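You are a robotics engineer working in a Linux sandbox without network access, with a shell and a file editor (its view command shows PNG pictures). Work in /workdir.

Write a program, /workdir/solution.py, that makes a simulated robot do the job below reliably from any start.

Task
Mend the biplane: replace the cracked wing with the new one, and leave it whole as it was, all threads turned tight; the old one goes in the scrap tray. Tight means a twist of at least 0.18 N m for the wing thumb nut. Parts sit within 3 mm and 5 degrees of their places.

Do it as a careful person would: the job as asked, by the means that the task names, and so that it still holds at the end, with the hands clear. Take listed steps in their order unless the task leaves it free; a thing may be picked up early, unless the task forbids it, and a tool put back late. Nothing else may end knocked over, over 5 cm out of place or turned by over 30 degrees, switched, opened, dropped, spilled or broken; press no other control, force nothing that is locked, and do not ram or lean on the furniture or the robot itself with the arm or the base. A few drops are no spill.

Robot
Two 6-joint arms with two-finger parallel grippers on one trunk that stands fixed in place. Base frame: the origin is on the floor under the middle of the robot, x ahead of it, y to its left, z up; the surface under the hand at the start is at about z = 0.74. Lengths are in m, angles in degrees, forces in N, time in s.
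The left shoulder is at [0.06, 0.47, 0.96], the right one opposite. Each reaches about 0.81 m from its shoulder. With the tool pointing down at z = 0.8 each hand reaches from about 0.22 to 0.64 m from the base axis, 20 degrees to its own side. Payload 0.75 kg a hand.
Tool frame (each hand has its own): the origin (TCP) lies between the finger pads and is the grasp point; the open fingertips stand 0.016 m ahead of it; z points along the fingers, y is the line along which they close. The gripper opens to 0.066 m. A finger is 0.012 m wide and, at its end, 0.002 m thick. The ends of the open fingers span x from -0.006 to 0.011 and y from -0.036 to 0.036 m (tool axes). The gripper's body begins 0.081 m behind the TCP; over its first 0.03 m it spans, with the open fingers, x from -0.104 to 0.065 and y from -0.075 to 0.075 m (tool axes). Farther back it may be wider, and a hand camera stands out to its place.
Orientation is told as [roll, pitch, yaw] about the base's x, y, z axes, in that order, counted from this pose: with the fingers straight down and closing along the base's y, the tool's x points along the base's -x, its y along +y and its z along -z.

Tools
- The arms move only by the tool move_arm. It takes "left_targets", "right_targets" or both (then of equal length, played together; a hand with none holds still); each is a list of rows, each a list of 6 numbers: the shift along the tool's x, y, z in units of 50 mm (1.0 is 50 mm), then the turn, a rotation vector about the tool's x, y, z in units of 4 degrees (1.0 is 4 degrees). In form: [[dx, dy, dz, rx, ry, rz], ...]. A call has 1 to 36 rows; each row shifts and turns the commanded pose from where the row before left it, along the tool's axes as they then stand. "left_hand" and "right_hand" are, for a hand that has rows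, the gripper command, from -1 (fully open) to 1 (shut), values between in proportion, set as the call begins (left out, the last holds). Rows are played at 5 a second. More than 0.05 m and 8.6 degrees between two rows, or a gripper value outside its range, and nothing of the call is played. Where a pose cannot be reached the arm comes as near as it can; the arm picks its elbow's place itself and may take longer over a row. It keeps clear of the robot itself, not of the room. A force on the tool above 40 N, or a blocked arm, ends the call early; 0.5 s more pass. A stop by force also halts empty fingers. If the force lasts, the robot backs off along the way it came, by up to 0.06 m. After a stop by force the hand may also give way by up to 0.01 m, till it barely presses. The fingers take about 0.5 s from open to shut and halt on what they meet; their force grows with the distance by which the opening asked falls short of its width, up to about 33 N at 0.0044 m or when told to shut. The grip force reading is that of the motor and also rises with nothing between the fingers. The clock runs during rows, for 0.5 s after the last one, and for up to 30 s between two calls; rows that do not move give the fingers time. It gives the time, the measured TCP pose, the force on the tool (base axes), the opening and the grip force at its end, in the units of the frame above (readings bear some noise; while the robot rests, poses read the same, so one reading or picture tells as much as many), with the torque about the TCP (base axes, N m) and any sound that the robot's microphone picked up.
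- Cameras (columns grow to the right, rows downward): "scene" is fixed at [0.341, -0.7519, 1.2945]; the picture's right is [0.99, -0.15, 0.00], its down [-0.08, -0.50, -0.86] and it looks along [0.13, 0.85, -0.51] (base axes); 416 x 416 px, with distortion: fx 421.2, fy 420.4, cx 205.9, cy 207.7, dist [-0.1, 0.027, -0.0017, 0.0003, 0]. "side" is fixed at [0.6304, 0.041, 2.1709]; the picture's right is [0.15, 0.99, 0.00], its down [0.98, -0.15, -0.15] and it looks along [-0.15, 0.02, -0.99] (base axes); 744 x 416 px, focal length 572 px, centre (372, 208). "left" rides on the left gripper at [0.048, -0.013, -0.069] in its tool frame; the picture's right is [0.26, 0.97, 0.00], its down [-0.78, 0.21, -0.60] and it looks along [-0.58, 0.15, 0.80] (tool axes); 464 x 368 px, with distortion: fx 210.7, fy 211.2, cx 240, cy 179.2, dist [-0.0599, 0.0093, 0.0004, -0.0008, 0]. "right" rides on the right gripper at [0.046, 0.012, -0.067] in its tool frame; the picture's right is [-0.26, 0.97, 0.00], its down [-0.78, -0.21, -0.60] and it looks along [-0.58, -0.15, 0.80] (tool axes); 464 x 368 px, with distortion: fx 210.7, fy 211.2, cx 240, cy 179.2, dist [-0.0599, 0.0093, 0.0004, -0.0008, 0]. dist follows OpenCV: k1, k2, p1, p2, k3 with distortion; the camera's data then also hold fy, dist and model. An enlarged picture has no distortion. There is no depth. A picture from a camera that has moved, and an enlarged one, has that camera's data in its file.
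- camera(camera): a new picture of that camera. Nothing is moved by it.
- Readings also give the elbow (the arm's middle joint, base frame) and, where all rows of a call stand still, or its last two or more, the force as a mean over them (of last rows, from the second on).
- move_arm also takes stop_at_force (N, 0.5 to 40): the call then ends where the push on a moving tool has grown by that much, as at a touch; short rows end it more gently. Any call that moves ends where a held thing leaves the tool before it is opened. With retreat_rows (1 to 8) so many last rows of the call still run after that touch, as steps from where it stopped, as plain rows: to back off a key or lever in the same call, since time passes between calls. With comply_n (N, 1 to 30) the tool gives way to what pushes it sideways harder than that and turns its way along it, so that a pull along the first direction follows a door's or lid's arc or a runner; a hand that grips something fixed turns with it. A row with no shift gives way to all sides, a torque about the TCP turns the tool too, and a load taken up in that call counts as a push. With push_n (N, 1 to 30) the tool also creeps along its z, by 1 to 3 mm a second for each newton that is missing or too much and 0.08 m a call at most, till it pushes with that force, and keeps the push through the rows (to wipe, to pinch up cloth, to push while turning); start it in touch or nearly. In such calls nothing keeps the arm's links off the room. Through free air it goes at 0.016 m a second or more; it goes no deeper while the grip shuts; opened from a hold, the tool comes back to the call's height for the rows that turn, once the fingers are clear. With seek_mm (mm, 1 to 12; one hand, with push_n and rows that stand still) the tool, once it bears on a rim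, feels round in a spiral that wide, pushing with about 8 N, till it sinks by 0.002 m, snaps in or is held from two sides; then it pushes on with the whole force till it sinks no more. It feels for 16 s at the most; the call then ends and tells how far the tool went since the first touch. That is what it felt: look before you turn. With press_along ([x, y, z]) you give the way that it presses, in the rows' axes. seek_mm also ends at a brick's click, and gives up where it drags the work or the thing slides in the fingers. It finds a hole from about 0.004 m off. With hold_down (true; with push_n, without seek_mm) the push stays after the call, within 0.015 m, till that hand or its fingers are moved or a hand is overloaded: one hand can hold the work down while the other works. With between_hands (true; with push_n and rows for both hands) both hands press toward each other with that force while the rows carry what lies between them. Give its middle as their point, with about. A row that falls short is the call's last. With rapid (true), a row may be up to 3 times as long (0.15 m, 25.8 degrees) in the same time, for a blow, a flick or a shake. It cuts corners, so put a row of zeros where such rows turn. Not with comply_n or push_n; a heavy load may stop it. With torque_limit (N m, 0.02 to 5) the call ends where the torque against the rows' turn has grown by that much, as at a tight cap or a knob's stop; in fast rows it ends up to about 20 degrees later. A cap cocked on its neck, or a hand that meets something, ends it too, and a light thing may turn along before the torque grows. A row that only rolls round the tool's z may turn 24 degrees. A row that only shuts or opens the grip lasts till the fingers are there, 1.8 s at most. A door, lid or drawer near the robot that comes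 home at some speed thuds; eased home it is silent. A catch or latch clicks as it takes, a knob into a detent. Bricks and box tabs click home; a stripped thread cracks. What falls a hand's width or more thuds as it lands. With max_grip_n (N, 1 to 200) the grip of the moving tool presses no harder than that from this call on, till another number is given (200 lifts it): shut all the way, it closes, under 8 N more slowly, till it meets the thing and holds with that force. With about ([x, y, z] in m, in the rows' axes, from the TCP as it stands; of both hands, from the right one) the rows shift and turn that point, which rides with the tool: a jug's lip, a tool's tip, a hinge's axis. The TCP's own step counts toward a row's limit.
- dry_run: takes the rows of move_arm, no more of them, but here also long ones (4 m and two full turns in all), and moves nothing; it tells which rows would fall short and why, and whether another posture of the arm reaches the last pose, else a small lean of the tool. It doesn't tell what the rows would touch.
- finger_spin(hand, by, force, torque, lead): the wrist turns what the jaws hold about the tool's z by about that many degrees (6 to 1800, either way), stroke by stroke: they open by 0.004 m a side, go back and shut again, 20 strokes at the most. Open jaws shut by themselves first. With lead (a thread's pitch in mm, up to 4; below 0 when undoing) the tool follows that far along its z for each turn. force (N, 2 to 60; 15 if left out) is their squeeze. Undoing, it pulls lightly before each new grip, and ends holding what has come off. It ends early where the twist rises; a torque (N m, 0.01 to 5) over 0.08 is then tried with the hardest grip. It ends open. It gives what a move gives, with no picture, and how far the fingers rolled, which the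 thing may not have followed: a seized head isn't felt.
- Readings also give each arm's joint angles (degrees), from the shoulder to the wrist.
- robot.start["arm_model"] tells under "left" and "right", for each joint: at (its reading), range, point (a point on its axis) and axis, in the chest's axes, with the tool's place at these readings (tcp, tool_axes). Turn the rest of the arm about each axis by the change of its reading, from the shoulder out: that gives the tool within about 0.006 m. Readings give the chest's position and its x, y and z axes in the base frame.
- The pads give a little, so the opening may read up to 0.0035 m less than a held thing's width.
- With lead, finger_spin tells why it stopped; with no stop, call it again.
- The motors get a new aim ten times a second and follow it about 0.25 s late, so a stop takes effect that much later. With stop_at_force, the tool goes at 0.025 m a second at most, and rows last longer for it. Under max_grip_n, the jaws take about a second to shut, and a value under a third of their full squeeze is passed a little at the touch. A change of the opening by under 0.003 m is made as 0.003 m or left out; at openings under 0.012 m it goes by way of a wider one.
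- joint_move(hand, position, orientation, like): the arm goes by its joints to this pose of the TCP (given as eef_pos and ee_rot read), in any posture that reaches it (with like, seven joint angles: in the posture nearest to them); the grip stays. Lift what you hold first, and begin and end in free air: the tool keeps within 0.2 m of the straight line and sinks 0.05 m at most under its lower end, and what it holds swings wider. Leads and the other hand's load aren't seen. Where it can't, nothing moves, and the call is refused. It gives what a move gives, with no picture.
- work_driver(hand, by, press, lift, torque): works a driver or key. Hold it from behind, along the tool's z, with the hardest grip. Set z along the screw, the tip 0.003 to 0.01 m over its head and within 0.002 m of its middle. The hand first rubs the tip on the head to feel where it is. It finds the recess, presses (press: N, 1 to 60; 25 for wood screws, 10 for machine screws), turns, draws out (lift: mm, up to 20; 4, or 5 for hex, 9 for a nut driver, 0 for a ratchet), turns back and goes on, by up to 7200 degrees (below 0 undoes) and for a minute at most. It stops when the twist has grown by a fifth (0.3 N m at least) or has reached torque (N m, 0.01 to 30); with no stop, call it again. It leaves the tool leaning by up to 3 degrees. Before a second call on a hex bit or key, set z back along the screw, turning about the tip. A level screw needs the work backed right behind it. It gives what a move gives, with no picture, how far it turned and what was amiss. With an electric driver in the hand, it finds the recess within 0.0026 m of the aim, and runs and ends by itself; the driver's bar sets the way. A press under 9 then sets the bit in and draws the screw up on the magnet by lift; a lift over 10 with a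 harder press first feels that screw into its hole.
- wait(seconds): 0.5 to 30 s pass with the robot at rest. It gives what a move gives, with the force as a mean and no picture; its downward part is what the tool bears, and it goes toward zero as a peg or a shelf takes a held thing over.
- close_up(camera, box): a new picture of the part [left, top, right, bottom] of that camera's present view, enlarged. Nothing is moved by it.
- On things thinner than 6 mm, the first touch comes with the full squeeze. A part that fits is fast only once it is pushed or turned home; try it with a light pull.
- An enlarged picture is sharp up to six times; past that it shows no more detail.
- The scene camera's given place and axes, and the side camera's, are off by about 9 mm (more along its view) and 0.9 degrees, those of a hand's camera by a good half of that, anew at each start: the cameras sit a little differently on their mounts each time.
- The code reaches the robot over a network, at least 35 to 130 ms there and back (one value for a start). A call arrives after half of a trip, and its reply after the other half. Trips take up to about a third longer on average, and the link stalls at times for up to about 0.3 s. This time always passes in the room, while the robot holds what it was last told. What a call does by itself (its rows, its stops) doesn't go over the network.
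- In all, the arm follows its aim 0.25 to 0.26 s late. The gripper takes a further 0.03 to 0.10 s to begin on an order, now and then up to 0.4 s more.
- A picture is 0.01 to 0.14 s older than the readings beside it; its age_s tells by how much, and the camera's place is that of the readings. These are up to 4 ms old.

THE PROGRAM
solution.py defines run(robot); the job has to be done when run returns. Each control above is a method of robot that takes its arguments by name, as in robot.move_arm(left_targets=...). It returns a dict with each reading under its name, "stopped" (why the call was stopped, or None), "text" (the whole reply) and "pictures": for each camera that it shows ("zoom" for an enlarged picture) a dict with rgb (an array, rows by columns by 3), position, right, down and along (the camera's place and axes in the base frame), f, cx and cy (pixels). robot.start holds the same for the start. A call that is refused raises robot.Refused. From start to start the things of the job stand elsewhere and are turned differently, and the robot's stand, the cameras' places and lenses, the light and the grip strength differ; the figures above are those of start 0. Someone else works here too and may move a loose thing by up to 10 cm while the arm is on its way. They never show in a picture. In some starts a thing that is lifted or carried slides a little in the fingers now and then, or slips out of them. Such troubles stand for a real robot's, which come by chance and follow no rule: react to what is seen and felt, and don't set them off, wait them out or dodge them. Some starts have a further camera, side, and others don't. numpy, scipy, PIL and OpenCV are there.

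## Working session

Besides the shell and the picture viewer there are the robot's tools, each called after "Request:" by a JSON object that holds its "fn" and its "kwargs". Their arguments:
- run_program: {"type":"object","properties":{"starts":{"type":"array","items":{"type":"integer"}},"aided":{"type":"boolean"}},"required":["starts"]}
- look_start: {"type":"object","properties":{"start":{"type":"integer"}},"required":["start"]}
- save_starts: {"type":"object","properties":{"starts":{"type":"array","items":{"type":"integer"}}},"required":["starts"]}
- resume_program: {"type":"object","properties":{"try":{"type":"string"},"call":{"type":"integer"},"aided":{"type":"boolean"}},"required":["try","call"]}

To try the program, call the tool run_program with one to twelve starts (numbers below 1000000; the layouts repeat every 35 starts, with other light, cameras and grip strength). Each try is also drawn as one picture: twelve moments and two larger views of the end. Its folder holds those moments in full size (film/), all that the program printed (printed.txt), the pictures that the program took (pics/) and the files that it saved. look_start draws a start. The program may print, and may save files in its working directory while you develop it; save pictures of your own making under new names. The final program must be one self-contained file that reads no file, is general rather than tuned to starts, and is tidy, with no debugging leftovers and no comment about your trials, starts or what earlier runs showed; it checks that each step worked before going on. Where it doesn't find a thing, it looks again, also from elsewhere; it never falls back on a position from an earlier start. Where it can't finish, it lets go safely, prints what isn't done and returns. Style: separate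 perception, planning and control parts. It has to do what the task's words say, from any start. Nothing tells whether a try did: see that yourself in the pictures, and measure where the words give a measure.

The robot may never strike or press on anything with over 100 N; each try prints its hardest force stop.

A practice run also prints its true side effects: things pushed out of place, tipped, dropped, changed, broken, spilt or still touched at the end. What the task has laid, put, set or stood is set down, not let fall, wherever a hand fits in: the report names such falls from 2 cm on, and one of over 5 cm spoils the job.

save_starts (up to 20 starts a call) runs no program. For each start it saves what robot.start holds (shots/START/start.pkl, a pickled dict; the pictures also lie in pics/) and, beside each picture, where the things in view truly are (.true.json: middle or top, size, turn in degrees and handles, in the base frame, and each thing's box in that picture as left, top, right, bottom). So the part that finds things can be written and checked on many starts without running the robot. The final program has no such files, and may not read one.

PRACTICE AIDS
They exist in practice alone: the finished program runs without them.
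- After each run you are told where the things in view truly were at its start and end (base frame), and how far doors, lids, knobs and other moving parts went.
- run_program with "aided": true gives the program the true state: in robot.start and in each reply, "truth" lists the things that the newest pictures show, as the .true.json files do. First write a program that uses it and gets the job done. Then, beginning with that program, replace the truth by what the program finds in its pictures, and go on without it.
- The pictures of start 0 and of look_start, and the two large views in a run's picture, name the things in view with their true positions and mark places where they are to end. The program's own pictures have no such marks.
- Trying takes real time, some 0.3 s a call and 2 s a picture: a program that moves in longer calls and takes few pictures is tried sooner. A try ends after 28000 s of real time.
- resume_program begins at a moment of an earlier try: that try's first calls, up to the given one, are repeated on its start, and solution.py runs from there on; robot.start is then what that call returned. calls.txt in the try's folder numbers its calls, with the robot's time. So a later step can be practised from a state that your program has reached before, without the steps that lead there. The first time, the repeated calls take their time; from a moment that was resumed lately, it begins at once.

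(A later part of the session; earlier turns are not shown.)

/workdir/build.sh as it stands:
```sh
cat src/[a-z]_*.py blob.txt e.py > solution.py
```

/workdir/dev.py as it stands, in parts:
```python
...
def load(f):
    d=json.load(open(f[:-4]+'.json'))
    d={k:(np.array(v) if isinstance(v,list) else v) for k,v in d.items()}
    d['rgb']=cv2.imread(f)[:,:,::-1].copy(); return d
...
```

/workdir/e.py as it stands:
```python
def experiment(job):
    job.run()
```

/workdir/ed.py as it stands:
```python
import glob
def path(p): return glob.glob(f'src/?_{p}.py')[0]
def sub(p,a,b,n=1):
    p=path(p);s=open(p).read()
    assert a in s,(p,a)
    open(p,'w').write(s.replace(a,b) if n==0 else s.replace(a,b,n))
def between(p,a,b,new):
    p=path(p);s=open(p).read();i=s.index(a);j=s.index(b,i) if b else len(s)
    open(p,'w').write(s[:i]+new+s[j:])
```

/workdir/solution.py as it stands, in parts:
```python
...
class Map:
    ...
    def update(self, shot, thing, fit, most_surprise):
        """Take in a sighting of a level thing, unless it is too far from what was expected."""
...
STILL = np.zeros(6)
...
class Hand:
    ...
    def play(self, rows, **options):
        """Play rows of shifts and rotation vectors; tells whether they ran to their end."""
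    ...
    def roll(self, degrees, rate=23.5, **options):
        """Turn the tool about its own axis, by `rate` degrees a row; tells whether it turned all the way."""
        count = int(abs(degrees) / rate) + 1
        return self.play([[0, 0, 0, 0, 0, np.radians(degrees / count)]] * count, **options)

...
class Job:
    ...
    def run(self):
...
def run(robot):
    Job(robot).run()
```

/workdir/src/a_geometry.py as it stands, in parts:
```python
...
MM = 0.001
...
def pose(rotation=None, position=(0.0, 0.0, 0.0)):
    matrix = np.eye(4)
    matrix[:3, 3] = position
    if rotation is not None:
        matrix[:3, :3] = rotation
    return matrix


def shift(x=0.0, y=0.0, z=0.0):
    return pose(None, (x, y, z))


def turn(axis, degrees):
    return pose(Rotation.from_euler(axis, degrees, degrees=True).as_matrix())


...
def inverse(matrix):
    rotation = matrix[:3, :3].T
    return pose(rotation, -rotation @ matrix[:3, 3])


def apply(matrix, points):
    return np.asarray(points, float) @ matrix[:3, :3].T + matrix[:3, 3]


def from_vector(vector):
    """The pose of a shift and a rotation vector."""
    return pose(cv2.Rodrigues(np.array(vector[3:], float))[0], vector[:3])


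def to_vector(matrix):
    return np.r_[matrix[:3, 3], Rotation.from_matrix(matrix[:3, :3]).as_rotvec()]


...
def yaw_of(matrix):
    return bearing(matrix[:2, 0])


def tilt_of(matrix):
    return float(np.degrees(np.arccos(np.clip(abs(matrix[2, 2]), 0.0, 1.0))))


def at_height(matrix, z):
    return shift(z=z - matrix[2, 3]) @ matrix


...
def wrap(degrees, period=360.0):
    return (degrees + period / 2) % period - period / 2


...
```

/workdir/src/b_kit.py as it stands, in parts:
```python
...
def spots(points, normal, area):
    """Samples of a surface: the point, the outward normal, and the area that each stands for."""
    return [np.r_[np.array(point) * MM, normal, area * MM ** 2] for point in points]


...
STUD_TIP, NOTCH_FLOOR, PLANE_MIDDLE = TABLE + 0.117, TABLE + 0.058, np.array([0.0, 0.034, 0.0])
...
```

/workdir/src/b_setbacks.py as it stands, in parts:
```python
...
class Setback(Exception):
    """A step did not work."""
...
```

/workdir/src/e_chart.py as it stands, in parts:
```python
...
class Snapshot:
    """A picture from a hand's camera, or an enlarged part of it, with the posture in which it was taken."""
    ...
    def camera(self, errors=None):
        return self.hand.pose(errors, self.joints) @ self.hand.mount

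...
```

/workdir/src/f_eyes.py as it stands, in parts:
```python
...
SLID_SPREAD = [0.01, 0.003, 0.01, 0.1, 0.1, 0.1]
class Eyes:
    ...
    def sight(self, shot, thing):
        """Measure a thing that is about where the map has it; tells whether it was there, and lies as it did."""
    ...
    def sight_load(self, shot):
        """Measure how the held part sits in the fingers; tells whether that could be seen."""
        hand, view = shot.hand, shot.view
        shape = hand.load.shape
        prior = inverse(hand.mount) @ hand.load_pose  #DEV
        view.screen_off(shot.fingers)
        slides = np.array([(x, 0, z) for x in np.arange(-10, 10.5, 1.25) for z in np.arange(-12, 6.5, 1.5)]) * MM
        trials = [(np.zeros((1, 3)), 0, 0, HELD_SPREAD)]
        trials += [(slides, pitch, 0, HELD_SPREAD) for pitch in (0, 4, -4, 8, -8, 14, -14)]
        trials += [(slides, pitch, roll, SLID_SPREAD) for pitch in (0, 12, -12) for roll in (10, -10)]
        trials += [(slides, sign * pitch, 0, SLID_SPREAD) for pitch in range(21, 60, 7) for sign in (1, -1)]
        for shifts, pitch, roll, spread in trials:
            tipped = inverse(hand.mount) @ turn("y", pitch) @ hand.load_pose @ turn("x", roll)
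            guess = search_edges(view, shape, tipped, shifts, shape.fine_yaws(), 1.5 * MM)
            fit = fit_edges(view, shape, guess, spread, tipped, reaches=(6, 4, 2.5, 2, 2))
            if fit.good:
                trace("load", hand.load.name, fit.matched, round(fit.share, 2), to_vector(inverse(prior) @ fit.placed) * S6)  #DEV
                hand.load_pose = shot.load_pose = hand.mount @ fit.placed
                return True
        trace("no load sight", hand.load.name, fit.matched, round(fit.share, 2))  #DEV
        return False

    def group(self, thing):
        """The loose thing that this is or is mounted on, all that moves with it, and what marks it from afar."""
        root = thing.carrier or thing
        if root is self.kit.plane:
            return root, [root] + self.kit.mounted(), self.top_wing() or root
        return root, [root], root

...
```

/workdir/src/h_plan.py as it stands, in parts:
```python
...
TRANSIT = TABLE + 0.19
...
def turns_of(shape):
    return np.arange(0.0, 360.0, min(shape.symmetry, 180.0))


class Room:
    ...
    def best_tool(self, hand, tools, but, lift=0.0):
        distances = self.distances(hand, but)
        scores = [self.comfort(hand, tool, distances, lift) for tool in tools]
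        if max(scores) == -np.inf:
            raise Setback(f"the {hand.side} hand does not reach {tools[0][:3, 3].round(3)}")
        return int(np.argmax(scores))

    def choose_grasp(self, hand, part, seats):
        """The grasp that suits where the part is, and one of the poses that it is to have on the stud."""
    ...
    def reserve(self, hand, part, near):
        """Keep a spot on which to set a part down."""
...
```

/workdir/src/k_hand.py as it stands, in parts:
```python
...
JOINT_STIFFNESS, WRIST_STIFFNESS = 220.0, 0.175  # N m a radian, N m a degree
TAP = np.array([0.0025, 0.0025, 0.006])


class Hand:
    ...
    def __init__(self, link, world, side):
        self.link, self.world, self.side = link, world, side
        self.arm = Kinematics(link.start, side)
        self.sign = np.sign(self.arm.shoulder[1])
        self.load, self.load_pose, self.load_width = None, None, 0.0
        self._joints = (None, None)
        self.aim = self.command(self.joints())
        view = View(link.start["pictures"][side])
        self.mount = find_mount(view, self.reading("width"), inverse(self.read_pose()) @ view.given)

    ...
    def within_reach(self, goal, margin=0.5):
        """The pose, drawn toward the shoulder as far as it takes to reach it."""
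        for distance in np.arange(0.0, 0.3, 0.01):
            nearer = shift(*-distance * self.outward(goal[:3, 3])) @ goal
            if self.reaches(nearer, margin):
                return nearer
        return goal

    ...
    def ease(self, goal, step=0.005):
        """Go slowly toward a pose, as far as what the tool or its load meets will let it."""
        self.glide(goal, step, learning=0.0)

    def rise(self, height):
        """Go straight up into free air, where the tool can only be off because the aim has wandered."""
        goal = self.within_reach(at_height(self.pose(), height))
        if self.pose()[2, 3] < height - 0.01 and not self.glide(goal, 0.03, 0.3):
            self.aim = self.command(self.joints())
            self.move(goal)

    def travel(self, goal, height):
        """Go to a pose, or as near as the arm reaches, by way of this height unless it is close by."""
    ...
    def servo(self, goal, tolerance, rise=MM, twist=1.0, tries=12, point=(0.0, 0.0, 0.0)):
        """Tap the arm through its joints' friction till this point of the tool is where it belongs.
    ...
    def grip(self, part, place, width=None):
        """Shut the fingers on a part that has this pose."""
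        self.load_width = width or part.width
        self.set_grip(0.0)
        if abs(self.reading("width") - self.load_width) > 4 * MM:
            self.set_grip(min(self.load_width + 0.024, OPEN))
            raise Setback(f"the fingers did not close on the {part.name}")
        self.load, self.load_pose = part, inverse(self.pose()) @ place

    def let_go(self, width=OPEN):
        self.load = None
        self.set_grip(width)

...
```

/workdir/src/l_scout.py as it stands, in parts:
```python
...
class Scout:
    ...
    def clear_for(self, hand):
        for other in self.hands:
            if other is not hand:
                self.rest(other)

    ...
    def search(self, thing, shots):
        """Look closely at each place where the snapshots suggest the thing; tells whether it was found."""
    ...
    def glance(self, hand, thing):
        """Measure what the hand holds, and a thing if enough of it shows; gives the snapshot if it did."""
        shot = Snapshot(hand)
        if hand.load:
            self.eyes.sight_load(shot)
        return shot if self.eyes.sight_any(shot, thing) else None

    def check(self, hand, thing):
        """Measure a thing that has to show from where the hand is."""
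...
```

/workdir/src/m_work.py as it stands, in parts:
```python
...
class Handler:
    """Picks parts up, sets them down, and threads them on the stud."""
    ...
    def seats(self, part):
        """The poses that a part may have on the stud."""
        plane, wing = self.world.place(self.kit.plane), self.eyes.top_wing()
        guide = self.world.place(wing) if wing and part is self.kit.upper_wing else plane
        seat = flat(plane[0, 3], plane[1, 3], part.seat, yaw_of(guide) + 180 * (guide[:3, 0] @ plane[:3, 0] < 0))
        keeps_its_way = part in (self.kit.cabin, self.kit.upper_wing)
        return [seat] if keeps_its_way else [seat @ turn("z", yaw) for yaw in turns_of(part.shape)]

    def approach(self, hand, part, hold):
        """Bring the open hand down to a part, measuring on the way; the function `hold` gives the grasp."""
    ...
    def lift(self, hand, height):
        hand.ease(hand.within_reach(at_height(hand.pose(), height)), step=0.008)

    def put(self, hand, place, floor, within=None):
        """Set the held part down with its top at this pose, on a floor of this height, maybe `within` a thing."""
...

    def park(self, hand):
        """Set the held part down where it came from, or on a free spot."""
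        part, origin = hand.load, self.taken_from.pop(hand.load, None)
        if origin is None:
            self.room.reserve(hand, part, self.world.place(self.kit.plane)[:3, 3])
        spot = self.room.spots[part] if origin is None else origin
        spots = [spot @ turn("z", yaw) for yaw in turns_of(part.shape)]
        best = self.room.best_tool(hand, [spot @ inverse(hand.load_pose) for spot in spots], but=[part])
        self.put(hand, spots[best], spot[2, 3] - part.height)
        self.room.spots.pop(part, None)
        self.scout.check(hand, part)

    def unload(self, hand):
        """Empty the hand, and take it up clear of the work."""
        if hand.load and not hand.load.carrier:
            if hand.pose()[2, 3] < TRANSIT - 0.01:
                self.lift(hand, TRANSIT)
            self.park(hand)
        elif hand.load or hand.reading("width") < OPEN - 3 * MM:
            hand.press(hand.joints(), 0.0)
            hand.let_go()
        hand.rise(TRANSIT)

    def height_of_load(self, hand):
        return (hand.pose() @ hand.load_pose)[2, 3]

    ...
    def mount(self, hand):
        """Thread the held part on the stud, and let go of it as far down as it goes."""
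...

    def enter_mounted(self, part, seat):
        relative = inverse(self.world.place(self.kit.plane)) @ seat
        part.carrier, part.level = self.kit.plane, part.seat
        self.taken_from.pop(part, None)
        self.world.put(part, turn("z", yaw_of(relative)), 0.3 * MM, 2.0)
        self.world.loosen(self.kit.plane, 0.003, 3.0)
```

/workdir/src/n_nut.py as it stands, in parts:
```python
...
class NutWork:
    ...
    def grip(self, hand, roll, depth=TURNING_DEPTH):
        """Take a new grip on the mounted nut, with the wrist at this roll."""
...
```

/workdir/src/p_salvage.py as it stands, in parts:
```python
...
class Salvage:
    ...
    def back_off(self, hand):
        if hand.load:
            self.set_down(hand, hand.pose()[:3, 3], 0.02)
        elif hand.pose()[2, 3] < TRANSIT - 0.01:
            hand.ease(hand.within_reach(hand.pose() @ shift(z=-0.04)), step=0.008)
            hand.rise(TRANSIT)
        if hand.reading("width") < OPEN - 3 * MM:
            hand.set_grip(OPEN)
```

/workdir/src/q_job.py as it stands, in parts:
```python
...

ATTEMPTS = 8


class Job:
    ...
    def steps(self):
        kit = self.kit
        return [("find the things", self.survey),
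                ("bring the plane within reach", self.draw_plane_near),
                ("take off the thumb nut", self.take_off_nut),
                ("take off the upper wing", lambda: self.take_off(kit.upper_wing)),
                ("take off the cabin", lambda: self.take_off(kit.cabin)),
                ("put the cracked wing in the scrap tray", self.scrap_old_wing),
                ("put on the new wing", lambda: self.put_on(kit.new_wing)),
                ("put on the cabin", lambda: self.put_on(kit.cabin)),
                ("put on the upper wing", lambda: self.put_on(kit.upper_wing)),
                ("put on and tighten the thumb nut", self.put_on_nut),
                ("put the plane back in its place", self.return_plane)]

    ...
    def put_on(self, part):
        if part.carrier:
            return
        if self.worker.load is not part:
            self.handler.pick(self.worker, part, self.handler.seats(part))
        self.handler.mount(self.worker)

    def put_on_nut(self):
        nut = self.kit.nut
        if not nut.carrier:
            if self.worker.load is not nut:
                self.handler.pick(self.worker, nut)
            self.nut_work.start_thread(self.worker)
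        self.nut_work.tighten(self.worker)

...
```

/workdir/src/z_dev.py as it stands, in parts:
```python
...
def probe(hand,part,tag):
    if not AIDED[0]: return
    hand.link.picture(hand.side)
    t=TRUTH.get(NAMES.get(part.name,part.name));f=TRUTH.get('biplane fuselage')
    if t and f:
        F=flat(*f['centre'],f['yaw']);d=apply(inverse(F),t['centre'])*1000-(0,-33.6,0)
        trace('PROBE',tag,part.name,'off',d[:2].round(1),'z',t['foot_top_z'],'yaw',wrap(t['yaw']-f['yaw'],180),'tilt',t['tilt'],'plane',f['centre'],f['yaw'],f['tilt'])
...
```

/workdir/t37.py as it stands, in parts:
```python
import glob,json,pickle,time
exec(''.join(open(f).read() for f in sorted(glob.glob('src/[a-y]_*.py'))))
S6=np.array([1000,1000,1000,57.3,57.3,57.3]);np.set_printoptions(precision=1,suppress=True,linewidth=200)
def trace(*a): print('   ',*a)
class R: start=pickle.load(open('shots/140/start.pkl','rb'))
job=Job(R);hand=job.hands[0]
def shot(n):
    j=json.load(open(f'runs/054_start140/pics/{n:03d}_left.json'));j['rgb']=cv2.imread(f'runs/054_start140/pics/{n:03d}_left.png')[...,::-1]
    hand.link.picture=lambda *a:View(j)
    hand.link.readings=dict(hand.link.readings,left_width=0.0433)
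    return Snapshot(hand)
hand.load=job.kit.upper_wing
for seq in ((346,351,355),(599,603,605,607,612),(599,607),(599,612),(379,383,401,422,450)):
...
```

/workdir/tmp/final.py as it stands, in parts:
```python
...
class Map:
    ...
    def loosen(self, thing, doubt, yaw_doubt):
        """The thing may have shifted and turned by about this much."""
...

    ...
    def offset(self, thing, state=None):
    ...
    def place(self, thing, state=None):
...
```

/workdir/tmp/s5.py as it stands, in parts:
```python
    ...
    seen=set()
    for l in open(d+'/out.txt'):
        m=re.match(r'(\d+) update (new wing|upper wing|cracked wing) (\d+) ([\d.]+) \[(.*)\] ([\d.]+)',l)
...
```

```bash
cd /workdir; grep -H "no load sight" runs/04[5-9]*/out.txt runs/05[0-3]*/out.txt | sed 's#runs/##; s#/out.txt##' | head -40; echo; grep -h " load " runs/048*/out.txt runs/05[23]*/out.txt | grep -v "no load" | wc -l; grep -h "^[0-9]* load .*wing" runs/048*/out.txt runs/05[23]*/out.txt | python3 -c "
import sys,re
v=[]
for l in sys.stdin:
    x=[float(a) for a in re.search(r'\[(.*)\]',l).group(1).split()]
    v.append((abs(x[4]),l.strip()))
v.sort(reverse=True)
print(len(v));[print(l) for _,l in v[:12]]"
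```

```text
045_start88:433 no load sight thumb nut 44 0.48
045_start89:255 no load sight cracked wing 58 0.55
045_start89:481 no load sight thumb nut 13 0.17
045_start89:483 no load sight thumb nut 23 0.17
045_start89:486 no load sight thumb nut 12 0.1
045_start89:489 no load sight thumb nut 29 0.24
045_start90:375 no load sight thumb nut 36 0.21
045_start92:190 no load sight cracked wing 48 0.2
045_start92:350 no load sight thumb nut 47 0.45
045_start92:352 no load sight thumb nut 48 0.48
045_start93:477 no load sight cracked wing 57 0.53
045_start93:632 no load sight thumb nut 49 0.48
045_start93:634 no load sight thumb nut 50 0.48
045_start93:636 no load sight thumb nut 48 0.45
045_start95:232 no load sight cracked wing 68 0.51
045_start96:192 no load sight cracked wing 23 0.07
045_start96:387 no load sight thumb nut 35 0.21
045_start96:389 no load sight thumb nut 35 0.21
045_start96:394 no load sight thumb nut 37 0.31
045_start96:397 no load sight thumb nut 28 0.34
045_start97:185 no load sight cracked wing 71 0.53
045_start97:471 no load sight thumb nut 39 0.34
045_start97:473 no load sight thumb nut 35 0.34
045_start97:486 no load sight thumb nut 34 0.34
045_start97:489 no load sight thumb nut 34 0.34
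045_start97:491 no load sight thumb nut 28 0.24
048_start102:179 no load sight cracked wing 62 0.42
048_start102:324 no load sight thumb nut 22 0.22
048_start102:326 no load sight thumb nut 21 0.28
048_start102:337 no load sight thumb nut 31 0.31
048_start102:339 no load sight thumb nut 36 0.34
048_start104:402 no load sight thumb nut 11 0.14
048_start104:404 no load sight thumb nut 33 0.34
048_start104:417 no load sight thumb nut 33 0.28
048_start104:425 no load sight thumb nut 26 0.24
048_start104:427 no load sight thumb nut 24 0.21
048_start106:346 no load sight thumb nut 29 0.17
048_start106:348 no load sight thumb nut 34 0.28
048_start106:354 no load sight thumb nut 27 0.17
048_start106:356 no load sight thumb nut 23 0.17

1565
928
143 load upper wing 158 0.91 [ -2.72  -0.19 -13.36   0.28 -33.55   0.33]
311 load upper wing 197 0.96 [ 1.13  0.21 -5.76  0.01 13.11  0.04]
173 load cracked wing 195 0.86 [ 0.73  0.16 -5.52  0.54 12.85  0.24]
171 load upper wing 178 0.96 [ 3.37  0.17 -5.41 -0.18 12.63  0.2 ]
130 load upper wing 196 0.96 [ 6.53 -0.24 -6.9   0.05 12.28 -0.7 ]
255 load new wing 168 0.71 [ 1.03 -0.21  5.92 -0.01 11.78  0.5 ]
296 load upper wing 198 0.96 [ -2.1   -0.15  -4.75  -0.07 -11.63  -0.28]
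240 load new wing 171 0.73 [ 0.7  -0.06  5.3  -0.16 11.16  0.17]
173 load cracked wing 82 0.72 [ -0.61  -0.18  -5.06  -0.14 -10.23   0.57]
237 load new wing 188 0.79 [ 0.64  0.08  4.79  0.17  9.77 -0.26]
229 load new wing 211 0.96 [-0.04  0.16 -5.91 -0.18 -9.26 -0.39]
235 load new wing 207 0.92 [-0.05 -0.14 -4.94  0.19 -8.26  0.17]
```

```bash
cd /workdir; grep -c "no load sight" runs/05[23]*/out.txt | tr '\n' ' '; cat > tmp/p2.py <<'E'
import sys; sys.path.insert(0,'.')
from ed import *
sub('eyes','''        trials += [(slides, sign * pitch, 0, SLID_SPREAD) for pitch in range(21, 60, 7) for sign in (1, -1)]
''','''        if hand.load in self.kit.wings:
            trials += [(slides, sign * pitch, 0, SLID_SPREAD) for pitch in range(21, 71, 7) for sign in (1, -1)]
''')
sub('hand','''TAP = np.array([0.0025, 0.0025, 0.006])
''','''TAP = np.array([0.0025, 0.0025, 0.006])
MOST_SWING = 25.0
''')
sub('hand','''        self.load, self.load_pose, self.load_width = None, None, 0.0
''','''        self.load, self.load_pose, self.first_load_pose, self.load_width = None, None, None, 0.0
''')
sub('hand','''        self.load, self.load_pose = part, inverse(self.pose()) @ place
''','''        self.load = part
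        self.load_pose = self.first_load_pose = inverse(self.pose()) @ place

    def load_has_swung(self):
        """Whether a wing, which is held off its middle, has swung far round the line of the grip."""
        swing = tilt_of(inverse(self.first_load_pose) @ self.load_pose)
        return isinstance(self.load.shape, Wing) and swing > MOST_SWING
''')
sub('scout','''            self.eyes.sight_load(shot)
''','''            self.eyes.sight_load(shot)
            if hand.load_has_swung():
                raise Setback(f"the {hand.load.name} has swung in the fingers")
''')
sub('work','''    def park(self, hand):
''','''    def swing_back(self, hand, place):
        """Stand a wing that hangs in the fingers on its low end, and lower the hand till the wing lies at this pose."""
        corners, hanging = np.vstack(hand.load.shape.solids), hand.load_pose
        tool = place @ inverse(hand.first_load_pose)
        low_end = corners[np.argmin(apply(tool @ hanging, corners)[:, 2])]
        landing = np.r_[apply(place, low_end)[:2], place[2, 3] - hand.load.height + 0.01]
        hand.travel(shift(*landing - apply(tool @ hanging, low_end)) @ tool, self.headroom(hand))
        hand.load_pose = hand.first_load_pose
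        hand.ease(shift(z=0.01) @ tool)
        self.eyes.sight_load(Snapshot(hand))

    def park(self, hand):
''')
sub('work','''        best = self.room.best_tool(hand, [spot @ inverse(hand.load_pose) for spot in spots], but=[part])
        self.put(hand, spots[best], spot[2, 3] - part.height)
''','''        held = hand.first_load_pose if hand.load_has_swung() else hand.load_pose
        best = self.room.best_tool(hand, [spot @ inverse(held) for spot in spots], but=[part])
        if hand.load_has_swung():
            self.swing_back(hand, spots[best])
        self.put(hand, spots[best], spot[2, 3] - part.height)
''')
sub('work','''            if hand.pose()[2, 3] < TRANSIT - 0.01:
                self.lift(hand, TRANSIT)
''','''            if hand.pose()[2, 3] < self.headroom(hand) - 0.01:
                self.lift(hand, self.headroom(hand))
''')
sub('work','''    def height_of_load(self, hand):
''','''    def headroom(self, hand):
        """A height of the tool at which its load passes over the plane."""
        lowest = apply(hand.pose() @ hand.load_pose, np.vstack(hand.load.shape.solids))[:, 2].min()
        return max(TRANSIT, STUD_TIP + 0.02 + hand.pose()[2, 3] - lowest)

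    def height_of_load(self, hand):
''')
sub('work','''    def enter_mounted(self, part, seat):
''','''    def skew_of(self, hand, part):
        """By how many degrees a mounted part is turned from its place, as seen from close by."""
        self.scout.clear_for(hand)
        for mounted in self.kit.mounted():
            self.world.loosen(mounted, 0.0, 3.0)
        hand.travel(at_height(self.world.place(part) @ self.room.choose_grasp(hand, part, ()), TRANSIT), TRANSIT)
        self.eyes.sight(self.scout.check(hand, part), part)
        trace("skew", [(m.name, round(yaw_of(self.world.offset(m)), 1)) for m in self.kit.mounted()]); probe(hand, part, "skew")  #DEV
        return abs(wrap(yaw_of(self.world.offset(part)), 180))

    def straighten(self, hand, part):
        """Turn a mounted part into line with the plane."""
        hold = self.room.choose_grasp(hand, part, ())
        self.approach(hand, part, lambda: hold)
        hand.grip(part, self.world.place(part))
        seat, = self.seats(part)
        hand.servo(lambda: seat @ hold, MM, twist=0.7, tries=3)
        hand.let_go()
        self.enter_mounted(part, seat)
        hand.rise(TRANSIT)

    def enter_mounted(self, part, seat):
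''')
sub('job','''                ("put on the upper wing", lambda: self.put_on(kit.upper_wing)),
''','''                ("put on the upper wing", self.put_on_upper_wing),
''')
sub('job','''    def put_on_nut(self):
''','''    def put_on_upper_wing(self):
        """The cabin has some play in its notch, and is out of reach once the upper wing is on."""
        cabin, wing = self.kit.cabin, self.kit.upper_wing
        if not wing.carrier and not self.worker.load:
            for _ in range(3):
                if self.handler.skew_of(self.worker, cabin) < MOST_SKEW:
                    break
                self.handler.straighten(self.worker, cabin)
        self.put_on(wing)

    def put_on_nut(self):
''')
sub('job','''ATTEMPTS = 8
''','''ATTEMPTS = 8
MOST_SKEW = 2.5
''')
E
python3 tmp/p2.py; cat src/n_nut.py | grep -n "load_pose\|glance\|scout.check\|grip(" ; grep -n "load_pose\|\.grip(\|\.load =\|\.load, " src/p_salvage.py src/i_regrasp.py
```

```text
runs/052_start110/out.txt:0 runs/052_start111/out.txt:1 runs/052_start112/out.txt:0 runs/052_start113/out.txt:0 runs/052_start114/out.txt:2 runs/052_start115/out.txt:0 runs/052_start116/out.txt:1 runs/052_start117/out.txt:0 runs/052_start118/out.txt:0 runs/052_start119/out.txt:0 runs/052_start120/out.txt:0 runs/052_start121/out.txt:0 runs/053_start110/out.txt:2 runs/053_start122/out.txt:1 runs/053_start123/out.txt:5 runs/053_start124/out.txt:0 runs/053_start125/out.txt:5 runs/053_start126/out.txt:4 runs/053_start127/out.txt:1 runs/053_start128/out.txt:5 runs/053_start129/out.txt:6 runs/053_start130/out.txt:1 runs/053_start131/out.txt:4 runs/053_start132/out.txt:3 38:    def grip(self, hand, roll, depth=TURNING_DEPTH):
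44:            self.scout.check(hand, self.kit.plane)
49:        hand.grip(self.nut, self.world.place(self.nut))
56:            self.grip(hand, ROLL_END, nut.depth - MM if last_stroke else TURNING_DEPTH)
78:        hand.load_pose = inverse(start) @ self.world.place(nut)
101:        hand.grip(self.nut, self.world.place(self.nut))
145:                self.grip(hand, -ROLL_END)
151:                self.grip(hand, 0.0)
src/p_salvage.py:122:        hand.grip(traces.part, place, width)
src/p_salvage.py:137:        place = hand.pose() @ hand.load_pose
src/i_regrasp.py:118:        part, hold = hand.load, inverse(hand.load_pose)
src/i_regrasp.py:121:            lying = pose(TILTS[k]) @ hand.load_pose
```

```bash
cd /workdir; cat > tmp/p3.py <<'E'
import sys; sys.path.insert(0,'.')
from ed import *
between('work','    def straighten(self, hand, part):','    def enter_mounted(self, part, seat):','''    def straighten(self, hand, part):
        """Turn a mounted part into line with the plane, by shutting the fingers on it as if it were in line."""
        self.enter_mounted(part, self.seats(part)[0])
        hold = self.room.choose_grasp(hand, part, ())
        self.approach(hand, part, lambda: hold)
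        hand.grip(part, self.world.place(part))
        hand.let_go()
        hand.rise(TRANSIT)

''')
E
python3 tmp/p3.py; grep -n "def straighten" -A14 src/m_work.py
cat > e_swing.py <<'E'
PLAN={}
def weaken(hand):
    for n,k in ((PLAN['n'],8),(200,4)): hand.play([STILL]*k,max_grip_n=n,**{hand.side+'_hand':1.0})
    trace('##### SWING',hand.load.name);probe(hand,hand.load,'swung')
_lift=Handler.lift
def _l(self,hand,height):
    _lift(self,hand,height)
    if PLAN.get('step')==STEP[0]:
        PLAN.pop('step');hand.rise(TRANSIT+.03);weaken(hand)
Handler.lift=_l
_mount=Handler.mount
def _m(self,hand):
    part=hand.load;_mount(self,hand)
    if part is self.kit.cabin and 'twist' in PLAN:
        hold=self.room.choose_grasp(hand,part,());self.approach(hand,part,lambda:hold);hand.grip(part,self.world.place(part))
        hand.roll(PLAN.pop('twist'));hand.let_go();hand.rise(TRANSIT);trace('##### TWIST');probe(hand,part,'twisted')
Handler.mount=_m
STEP=[0];_skip=skip
def skip(job,number,name):
    STEP[0]=number;return _skip(job,number,name)
def experiment(job):
    rng=np.random.default_rng(int(abs(job.link.start['left_eef_pos'][0]*1e4)+job.hands[0].mount[0,3]*1e7)%100000+1)
    PLAN.update(step=int(rng.choice([3,5,6,8,8])),twist=float(rng.choice([-6,6])),n=float(rng.choice([1,2])))
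    trace('##### PLAN',PLAN);LAST[0]=8
    job.run();tt()
E
cp e_swing.py e.py; : > blob.txt; sh build.sh; python3 -c "import ast;ast.parse(open('solution.py').read())"
```

```text
260:    def straighten(self, hand, part):
261-        """Turn a mounted part into line with the plane, by shutting the fingers on it as if it were in line."""
262-        self.enter_mounted(part, self.seats(part)[0])
263-        hold = self.room.choose_grasp(hand, part, ())
264-        self.approach(hand, part, lambda: hold)
265-        hand.grip(part, self.world.place(part))
266-        hand.let_go()
267-        hand.rise(TRANSIT)
268-
269-    def enter_mounted(self, part, seat):
270-        relative = inverse(self.world.place(self.kit.plane)) @ seat
271-        part.carrier, part.level = self.kit.plane, part.seat
272-        self.taken_from.pop(part, None)
273-        self.world.put(part, turn("z", yaw_of(relative)), 0.3 * MM, 2.0)
274-        self.world.loosen(self.kit.plane, 0.003, 3.0)
```

Request:
{"fn": "run_program", "kwargs": {"starts": [140,145,146,147,148,149], "aided": true}}

```text
start 140: the program ran to its end; ended at 499 s after 367 calls; force stops 0; side effects: none; picture: runs/059_start140/film.png
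truly, at the start (base frame, m): biplane fuselage middle [0.451, 0.126, 0.799], turned 140.0 degrees; new wing middle [0.472, 0.361, 0.757], turned -72.0 degrees; red cabin block middle [0.473, 0.152, 0.822], turned 140.0 degrees; upper wing middle [0.473, 0.152, 0.822], turned 140.0 degrees; wing thumb nut middle [0.473, 0.152, 0.852], turned 140.0 degrees; cracked wing middle [0.473, 0.152, 0.801], turned 140.0 degrees; scrap tray top [0.55, -0.2, 0.744], turned -90.0 degrees; scrap tray middle [0.55, -0.2, 0.751], turned -90.0 degrees; wing rest middle [0.472, 0.361, 0.747], turned -72.0 degrees
truly, at the end (base frame, m): biplane fuselage middle [0.449, 0.132, 0.799], turned 142.0 degrees; new wing middle [0.47, 0.159, 0.801], turned 143.0 degrees; red cabin block middle [0.471, 0.159, 0.822], turned 142.0 degrees; upper wing middle [0.47, 0.159, 0.822], turned 143.0 degrees; wing thumb nut middle [0.398, 0.552, 0.746], turned 59.0 degrees; cracked wing middle [0.553, -0.197, 0.747], turned -89.0 degrees; scrap tray top [0.55, -0.2, 0.744], turned -90.0 degrees; wing rest middle [0.472, 0.361, 0.747], turned -72.0 degrees

start 145: the program ran to its end; ended at 586 s after 406 calls; force stops 0; side effects: none; picture: runs/059_start145/film.png
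truly, at the start (base frame, m): biplane fuselage middle [0.404, -0.004, 0.799], turned 175.0 degrees; new wing middle [0.638, 0.277, 0.757], turned -61.0 degrees; red cabin block middle [0.407, 0.03, 0.822], turned 175.0 degrees; upper wing middle [0.407, 0.03, 0.822], turned 175.0 degrees; wing thumb nut middle [0.407, 0.03, 0.852], turned 175.0 degrees; cracked wing middle [0.407, 0.03, 0.801], turned 175.0 degrees; scrap tray top [0.55, -0.3, 0.744], turned -90.0 degrees; scrap tray middle [0.55, -0.3, 0.751], turned -90.0 degrees; wing rest middle [0.638, 0.277, 0.747], turned -61.0 degrees
truly, at the end (base frame, m): biplane fuselage middle [0.399, 0.008, 0.799], turned 178.0 degrees; new wing middle [0.401, 0.041, 0.801], turned -2.0 degrees; red cabin block middle [0.401, 0.042, 0.822], turned -178.0 degrees; upper wing middle [0.401, 0.041, 0.822], turned 178.0 degrees; wing thumb nut middle [0.395, 0.359, 0.746], turned 58.0 degrees; cracked wing middle [0.553, -0.299, 0.747], turned 90.0 degrees; scrap tray top [0.552, -0.3, 0.744], turned -90.0 degrees; scrap tray middle [0.552, -0.3, 0.751], turned -90.0 degrees

start 146: the program ran to its end; ended at 494 s after 360 calls; force stops 0; side effects: none; picture: runs/059_start146/film.png
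truly, at the start (base frame, m): biplane fuselage middle [0.458, 0.135, 0.799], turned 166.0 degrees; new wing middle [0.477, 0.364, 0.757], turned -90.0 degrees; red cabin block middle [0.466, 0.167, 0.822], turned 166.0 degrees; upper wing middle [0.466, 0.167, 0.822], turned 166.0 degrees; wing thumb nut middle [0.466, 0.167, 0.852], turned 166.0 degrees; cracked wing middle [0.466, 0.167, 0.801], turned 166.0 degrees; scrap tray top [0.5, -0.2, 0.744], turned -90.0 degrees; scrap tray middle [0.5, -0.2, 0.751], turned -90.0 degrees; wing rest middle [0.477, 0.364, 0.747], turned -90.0 degrees
truly, at the end (base frame, m): biplane fuselage middle [0.458, 0.135, 0.799], turned 166.0 degrees; new wing middle [0.466, 0.168, 0.801], turned 165.0 degrees; red cabin block middle [0.466, 0.168, 0.822], turned 164.0 degrees; upper wing middle [0.466, 0.168, 0.822], turned 165.0 degrees; wing thumb nut middle [0.537, 0.519, 0.746], turned 165.0 degrees; cracked wing middle [0.5, -0.199, 0.747], turned -90.0 degrees; scrap tray top [0.501, -0.2, 0.744], turned -90.0 degrees; wing rest middle [0.475, 0.364, 0.747], turned -90.0 degrees

start 147: the program ran to its end; ended at 555 s after 377 calls; force stops 0; side effects: none; picture: runs/059_start147/film.png
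truly, at the start (base frame, m): biplane fuselage middle [0.374, 0.206, 0.799], turned -178.0 degrees; new wing middle [0.606, 0.336, 0.757], turned -69.0 degrees; red cabin block middle [0.373, 0.24, 0.822], turned -178.0 degrees; upper wing middle [0.373, 0.24, 0.822], turned -178.0 degrees; wing thumb nut middle [0.373, 0.24, 0.852], turned -178.0 degrees; cracked wing middle [0.373, 0.24, 0.801], turned -178.0 degrees; scrap tray top [0.5, -0.2, 0.744], turned -90.0 degrees; scrap tray middle [0.5, -0.2, 0.751], turned -90.0 degrees; wing rest middle [0.606, 0.336, 0.747], turned -69.0 degrees; leaflet middle [0.722, -0.035, 0.873], turned -76.0 degrees
truly, at the end (base frame, m): biplane fuselage middle [0.375, 0.206, 0.799], turned -178.0 degrees; new wing middle [0.374, 0.24, 0.801], turned -178.0 degrees; red cabin block middle [0.374, 0.24, 0.822], turned -178.0 degrees; upper wing middle [0.374, 0.239, 0.822], turned -178.0 degrees; wing thumb nut middle [0.521, 0.514, 0.746], turned 179.0 degrees; cracked wing middle [0.501, -0.198, 0.747], turned -90.0 degrees; scrap tray top [0.5, -0.2, 0.744], turned -90.0 degrees
Setback: the upper wing is not where it was last seen.

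start 148: the program ran to its end; ended at 475 s after 350 calls; force stops 0; side effects: none; picture: runs/059_start148/film.png
truly, at the start (base frame, m): biplane fuselage middle [0.374, 0.123, 0.799], turned -160.0 degrees; new wing middle [0.477, 0.371, 0.757], turned -61.0 degrees; red cabin block middle [0.362, 0.155, 0.822], turned -160.0 degrees; upper wing middle [0.362, 0.155, 0.822], turned -160.0 degrees; wing thumb nut middle [0.362, 0.155, 0.852], turned -160.0 degrees; cracked wing middle [0.362, 0.155, 0.801], turned -160.0 degrees; scrap tray top [0.5, -0.15, 0.744], turned -90.0 degrees; wing rest middle [0.477, 0.371, 0.747], turned -61.0 degrees; scrap tray middle [0.5, -0.15, 0.751], turned -90.0 degrees; leaflet middle [0.688, 0.255, 0.873], turned -98.0 degrees
truly, at the end (base frame, m): biplane fuselage middle [0.373, 0.124, 0.799], turned -160.0 degrees; new wing middle [0.361, 0.155, 0.801], turned -161.0 degrees; red cabin block middle [0.361, 0.156, 0.822], turned -166.0 degrees; upper wing middle [0.362, 0.155, 0.822], turned -161.0 degrees; wing thumb nut middle [0.523, 0.645, 0.746], turned 164.0 degrees; cracked wing middle [0.501, -0.15, 0.747], turned -90.0 degrees; scrap tray top [0.501, -0.15, 0.744], turned -90.0 degrees; wing rest middle [0.476, 0.37, 0.747], turned -61.0 degrees

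start 149: the program ran to its end; ended at 559 s after 391 calls; force stops 0; side effects: none; picture: runs/059_start149/film.png
truly, at the start (base frame, m): biplane fuselage middle [0.491, 0.063, 0.799], turned 180.0 degrees; new wing middle [0.524, 0.29, 0.757], turned -110.0 degrees; red cabin block middle [0.491, 0.097, 0.822], turned 180.0 degrees; upper wing middle [0.491, 0.097, 0.822], turned 180.0 degrees; wing thumb nut middle [0.491, 0.097, 0.852], turned 180.0 degrees; cracked wing middle [0.491, 0.097, 0.801], turned 180.0 degrees; scrap tray top [0.5, -0.25, 0.744], turned -90.0 degrees; wing rest middle [0.524, 0.29, 0.747], turned -110.0 degrees; scrap tray middle [0.5, -0.25, 0.751], turned -90.0 degrees
truly, at the end (base frame, m): biplane fuselage middle [0.471, 0.084, 0.799], turned -178.0 degrees; new wing middle [0.47, 0.118, 0.801], turned 2.0 degrees; red cabin block middle [0.47, 0.118, 0.822], turned 177.0 degrees; upper wing middle [0.47, 0.119, 0.822], turned -178.0 degrees; wing thumb nut middle [0.536, 0.473, 0.746], turned -166.0 degrees; cracked wing middle [0.501, -0.247, 0.747], turned 90.0 degrees; scrap tray top [0.5, -0.25, 0.744], turned -90.0 degrees; wing rest middle [0.526, 0.289, 0.747], turned -110.0 degrees; scrap tray middle [0.5, -0.25, 0.751], turned -90.0 degrees
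```

```bash
cd /workdir; for s in 140 145 146 147 148 149; do echo "== $s"; grep -E "#####|skew|twisted|swung|SETBACK|CUT|Error|released (cabin|upper)" runs/059_start$s/out.txt | sed 's/ plane \[.*//' | cut -c1-150; done
```

```text
== 140
0 ##### PLAN {'step': 5, 'twist': -6.0, 'n': 2.0}
206 ##### SWING cracked wing
207 PROBE swung cracked wing off [ 1.5 -0.8] z [0.956, 0.963] yaw 0.0 tilt 0
299 PROBE released cabin off [ 0.1 -0.6] z [0.804, 0.84] yaw 1.0 tilt 0
312 ##### TWIST
313 PROBE twisted cabin off [-0.5  0.2] z [0.804, 0.84] yaw 6.0 tilt 0
315 skew [('new wing', -179.9), ('cabin', 5.6)]
316 PROBE skew cabin off [-0.5  0.2] z [0.804, 0.84] yaw 6.0 tilt 0
326 skew [('new wing', -179.8), ('cabin', 0.2)]
327 PROBE skew cabin off [-1.3 -0.4] z [0.804, 0.84] yaw 0.0 tilt 0
364 PROBE released upper wing off [ 0.1 -0.6] z [0.798, 0.846] yaw 1.0 tilt 0
== 145
0 ##### PLAN {'step': 3, 'twist': -6.0, 'n': 2.0}
166 ##### SWING upper wing
167 PROBE swung upper wing off [ 1.9 -2.4] z [0.905, 0.956] yaw 0.0 tilt 1
324 PROBE released cabin off [-0.8  0.6] z [0.804, 0.84] yaw -1.0 tilt 0
337 ##### TWIST
338 PROBE twisted cabin off [-0.8  0.6] z [0.804, 0.84] yaw 5.0 tilt 0
340 skew [('new wing', 0.2), ('cabin', 5.5)]
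341 PROBE skew cabin off [-0.8  0.6] z [0.804, 0.84] yaw 5.0 tilt 0
351 skew [('new wing', 0.2), ('cabin', 5.4)]
352 PROBE skew cabin off [-0.8  0.6] z [0.804, 0.84] yaw 5.0 tilt 0
367 skew [('new wing', 0.2), ('cabin', 4.8)]
368 PROBE skew cabin off [-0.3  0.5] z [0.804, 0.84] yaw 5.0 tilt 0
403 PROBE released upper wing off [-0.8  0.6] z [0.798, 0.846] yaw 0.0 tilt 0
== 146
0 ##### PLAN {'step': 8, 'twist': 6.0, 'n': 1.0}
271 PROBE released cabin off [-1.   0.4] z [0.804, 0.84] yaw 0.0 tilt 0
280 ##### TWIST
281 PROBE twisted cabin off [-0.   0.6] z [0.804, 0.84] yaw -6.0 tilt 0
283 skew [('new wing', -179.9), ('cabin', -5.0)]
284 PROBE skew cabin off [-0.   0.6] z [0.804, 0.84] yaw -6.0 tilt 0
294 skew [('new wing', -180.0), ('cabin', -1.1)]
295 PROBE skew cabin off [ 0.2 -0.4] z [0.804, 0.84] yaw -2.0 tilt 0
307 ##### SWING upper wing
308 PROBE swung upper wing off [ 148.7 -302.4] z [0.914, 0.963] yaw 89.0 tilt 0
357 PROBE released upper wing off [ 0.2 -0.4] z [0.798, 0.846] yaw -1.0 tilt 0
== 147
0 ##### PLAN {'step': 6, 'twist': 6.0, 'n': 2.0}
235 ##### SWING new wing
236 PROBE swung new wing off [-236.3  -86.2] z [0.946, 0.954] yaw -70.0 tilt 0
286 PROBE released cabin off [ 0.8 -0.4] z [0.804, 0.84] yaw 0.0 tilt 0
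295 ##### TWIST
296 PROBE twisted cabin off [-0.2 -0.4] z [0.804, 0.84] yaw -5.0 tilt 0
298 skew [('new wing', 179.7), ('cabin', -5.3)]
299 PROBE skew cabin off [-0.2 -0.4] z [0.804, 0.84] yaw -5.0 tilt 0
313 skew [('new wing', 179.6), ('cabin', -5.0)]
314 PROBE skew cabin off [-0.2  0.6] z [0.804, 0.84] yaw -5.0 tilt 0
328 skew [('new wing', 179.7), ('cabin', -0.2)]
329 PROBE skew cabin off [-0.2 -0.4] z [0.804, 0.84] yaw 0.0 tilt 0
334 SETBACK the upper wing is not where it was last seen [371.56 591.14 788.  ]
343 skew [('new wing', 179.6), ('cabin', -0.4)]
344 PROBE skew cabin off [-0.2 -0.4] z [0.804, 0.84] yaw 0.0 tilt 0
374 PROBE released upper wing off [-0.2  0.6] z [0.798, 0.846] yaw 0.0 tilt 0
== 148
0 ##### PLAN {'step': 3, 'twist': 6.0, 'n': 1.0}
132 ##### SWING upper wing
133 PROBE swung upper wing off [-2.5  0.5] z [0.911, 0.961] yaw 1.0 tilt 1
275 PROBE released cabin off [-0.3  0.7] z [0.804, 0.84] yaw 0.0 tilt 0
285 ##### TWIST
286 PROBE twisted cabin off [-0.3  0.7] z [0.804, 0.84] yaw -6.0 tilt 0
288 skew [('new wing', 179.9), ('cabin', -5.7)]
289 PROBE skew cabin off [-0.3  0.7] z [0.804, 0.84] yaw -6.0 tilt 0
299 skew [('new wing', 179.9), ('cabin', -5.7)]
300 PROBE skew cabin off [0.7 0.4] z [0.804, 0.84] yaw -6.0 tilt 0
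310 skew [('new wing', 180.0), ('cabin', -5.4)]
311 PROBE skew cabin off [-0.3  0.7] z [0.804, 0.84] yaw -6.0 tilt 0
347 PROBE released upper wing off [-0.3  0.7] z [0.798, 0.846] yaw -1.0 tilt 0
== 149
0 ##### PLAN {'step': 5, 'twist': 6.0, 'n': 1.0}
198 ##### SWING cracked wing
199 PROBE swung cracked wing off [-0.6  0.6] z [0.955, 0.961] yaw 0.0 tilt 0
307 PROBE released cabin off [ 0.4 -0.4] z [0.804, 0.84] yaw 0.0 tilt 0
316 ##### TWIST
317 PROBE twisted cabin off [ 1.4 -0.4] z [0.804, 0.84] yaw -5.0 tilt 0
319 skew [('new wing', 0.1), ('cabin', -5.2)]
320 PROBE skew cabin off [ 1.4 -0.4] z [0.804, 0.84] yaw -5.0 tilt 0
330 skew [('new wing', 0.1), ('cabin', -4.9)]
331 PROBE skew cabin off [ 0.4 -0.4] z [0.804, 0.84] yaw -5.0 tilt 0
345 skew [('new wing', 0.1), ('cabin', -4.3)]
346 PROBE skew cabin off [ 0.4 -0.4] z [0.804, 0.84] yaw -4.0 tilt 0
388 PROBE released upper wing off [-0.2 -1.4] z [0.798, 0.846] yaw 0.0 tilt 0
```

```bash
cd /workdir; python3 - <<'E'
import pickle
for s in (146,148):
    st,L=pickle.load(open(f'runs/059_start{s}/log.pkl','rb'))
    for n,name,k,r,rd in L:
        if 'max_grip_n' in k: print(s,n,k['max_grip_n'],r['left_width'],r['left_finger_force'])
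E
```

```text
146 306 1.0 0.0437 3.4
146 307 200 0.0432 31.2
148 131 1.0 0.0437 3.2
148 132 200 0.043 28.0
```

```bash
cd /workdir; cat > tmp/p4.py <<'E'
import sys; sys.path.insert(0,'.')
from ed import *
between('work','    def straighten(self, hand, part):','    def enter_mounted(self, part, seat):','''    def straighten(self, hand, part):
        """Turn a mounted part into line with the plane."""
        hold = self.room.choose_grasp(hand, part, ())
        self.approach(hand, part, lambda: hold)
        hand.grip(part, self.world.place(part))
        hand.roll(yaw_of(self.world.offset(part)), rate=2.0)
        hand.let_go()
        self.enter_mounted(part, self.seats(part)[0])
        hand.rise(TRANSIT)

''')
sub('work','''        return abs(wrap(yaw_of(self.world.offset(part)), 180))
''','''        return abs(yaw_of(self.world.offset(part)))
''')
between('work','    def swing_back(self, hand, place):','    def unload(self, hand):','''    def swing_back(self, hand, place):
        """Stand a wing that hangs in the fingers on its low end, and lay it down about that end onto this pose."""
        corners, level = np.vstack(hand.load.shape.solids), hand.first_load_pose
        tool, swing = place @ inverse(level), to_vector(hand.load_pose @ inverse(level))
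        stages = [apply(tool @ from_vector(share * swing) @ level, corners) for share in np.linspace(1, 0, 6)]
        low_end, laid = np.argmin(stages[0][:, 2]), stages[-1]
        arc = [shift(*(laid - stage)[low_end, :2], laid[:, 2].min() - stage[:, 2].min()) @ tool for stage in stages]
        hand.travel(shift(z=0.015) @ arc[0], self.headroom(hand))
        for goal in arc:
            hand.ease(hand.within_reach(goal), step=0.01)
        hand.load_pose = level
        self.eyes.sight_load(Snapshot(hand))

    def park(self, hand):
        """Set the held part down where it came from, or on a free spot."""
        part, origin, swung = hand.load, self.taken_from.pop(hand.load, None), hand.load_has_swung()
        if origin is None or swung:
            self.room.reserve(hand, part, self.world.place(self.kit.plane)[:3, 3])
            origin = self.room.spots[part]
        spots = [origin @ turn("z", yaw) for yaw in turns_of(part.shape)]
        held = hand.first_load_pose if swung else hand.load_pose
        spot = spots[self.room.best_tool(hand, [spot @ inverse(held) for spot in spots], but=[part])]
        if swung:
            self.swing_back(hand, spot)
        self.put(hand, spot, spot[2, 3] - part.height)
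        self.room.spots.pop(part, None)
        self.scout.check(hand, part)

''')
sub('eyes','''            trials += [(slides, sign * pitch, 0, SLID_SPREAD) for pitch in range(21, 71, 7) for sign in (1, -1)]
''','''            downward = -np.sign(hand.load_pose[0, 3])
            trials += [(slides, downward * pitch, 0, SLID_SPREAD) for pitch in (*range(21, 95, 7), -21, -28)]
''')
between('job','    def put_on_upper_wing(self):','    def put_on_nut(self):','''    def put_on_upper_wing(self):
        """The cabin has some play in its notch, and is out of reach once the upper wing is on."""
        cabin, wing, hand = self.kit.cabin, self.kit.upper_wing, self.worker
        if not wing.carrier and not hand.load and self.handler.skew_of(hand, cabin) > MOST_SKEW:
            self.handler.straighten(hand, cabin)
            if self.handler.skew_of(hand, cabin) > MOST_SKEW:
                raise Setback("the cabin sits askew")
        self.put_on(wing)

''')
E
python3 tmp/p4.py; sed -i 's/^MOST_SKEW = 2.5/MOST_SKEW = 3.0/' src/q_job.py; grep -n "^def arc\| arc\b" src/*.py | head; python3 t37.py | grep -v "   " | head -8
cat > solution.py <<'E'
def run(robot):
    def show(tag):
        r = robot.camera(camera="left")
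        print(tag, r["left_width"] if "left_width" in r else "", [(t["centre"], t["tilt"]) for t in r["truth"] if t["name"] == "upper wing"])
    for w in (44.5, 45.0, 45.3, 45.6, 45.8, 46.0):
        r = robot.move_arm(left_targets=[[0] * 6] * 2, left_hand=1 - 2 * w / 66)
        print(w, r["left_width"], r["left_finger_force"])
        robot.move_arm(left_targets=[[0] * 6] * 2, left_hand=1)
        show(w)
E
```

```text
src/b_kit.py:24:def arc(radius, z, degrees, outward, colour):
src/b_kit.py:31:    return arc(radius, z, np.arange(0, 360, 20), 1, colour)
src/b_kit.py:259:        edges += arc(3, 49, toward + fan, -1, SILVER) + arc(3, 57.8, toward + 180 + fan, -1, SILVER)
src/m_work.py:112:        arc = [shift(*(laid - stage)[low_end, :2], laid[:, 2].min() - stage[:, 2].min()) @ tool for stage in stages]
src/m_work.py:113:        hand.travel(shift(z=0.015) @ arc[0], self.headroom(hand))
src/m_work.py:114:        for goal in arc:
346 True [29.6  0.  -1.5] 0.1 0.1 0.0
351 True [27.9 -0.1 25.9] 57.9 57.9 1.1
355 True [34.9  0.3  5.3] 15.9 15.9 1.4
599 True [28.4  0.1 -1. ] 0.3 0.3 0.0
603 True [26.1 -0.1 23.4] 61.1 61.1 1.0
605 True [27.1  0.4 22.3] 58.0 58.0 0.0
607 True [31.2  1.9  2.6] 51.8 51.8 0.4
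612 True [36.4  1.2 -4.9] 35.9 35.9 0.2
```

Request:
{"fn": "resume_program", "kwargs": {"try": "059_start146", "call": 305, "aided": true}}

```text
start 146: the program ran to its end; ended at 457 s after 18 calls; force stops 0; side effects: none; picture: runs/060_start146/film.png
truly, at the start (base frame, m): biplane fuselage middle [0.458, 0.135, 0.799], turned 166.0 degrees; new wing middle [0.477, 0.364, 0.757], turned -90.0 degrees; red cabin block middle [0.466, 0.167, 0.822], turned 166.0 degrees; upper wing middle [0.466, 0.167, 0.822], turned 166.0 degrees; wing thumb nut middle [0.466, 0.167, 0.852], turned 166.0 degrees; cracked wing middle [0.466, 0.167, 0.801], turned 166.0 degrees; scrap tray top [0.5, -0.2, 0.744], turned -90.0 degrees; scrap tray middle [0.5, -0.2, 0.751], turned -90.0 degrees; wing rest middle [0.477, 0.364, 0.747], turned -90.0 degrees
truly, at the end (base frame, m): biplane fuselage middle [0.458, 0.135, 0.799], turned 166.0 degrees; new wing middle [0.466, 0.168, 0.801], turned 166.0 degrees; red cabin block middle [0.466, 0.168, 0.822], turned 164.0 degrees; upper wing middle [0.397, 0.497, 0.764], turned -105.0 degrees; wing thumb nut middle [0.537, 0.519, 0.746], turned 165.0 degrees; cracked wing middle [0.5, -0.199, 0.747], turned -90.0 degrees; scrap tray top [0.501, -0.2, 0.744], turned -90.0 degrees; wing rest middle [0.475, 0.364, 0.747], turned -90.0 degrees
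44.5 0.0442 0.0
44.5  [([0.397, 0.497, 0.764], 0)]
45.0 0.0451 0.0
45.0  [([0.397, 0.497, 0.764], 0)]
45.3 0.0451 0.1
45.3  [([0.397, 0.497, 0.764], 0)]
45.6 0.0461 0.0
45.6  [([0.397, 0.497, 0.764], 0)]
45.8 0.0461 0.1
45.8  [([0.397, 0.497, 0.764], 0)]
46.0 0.0461 0.0
46.0  [([0.397, 0.497, 0.764], 0)]
```

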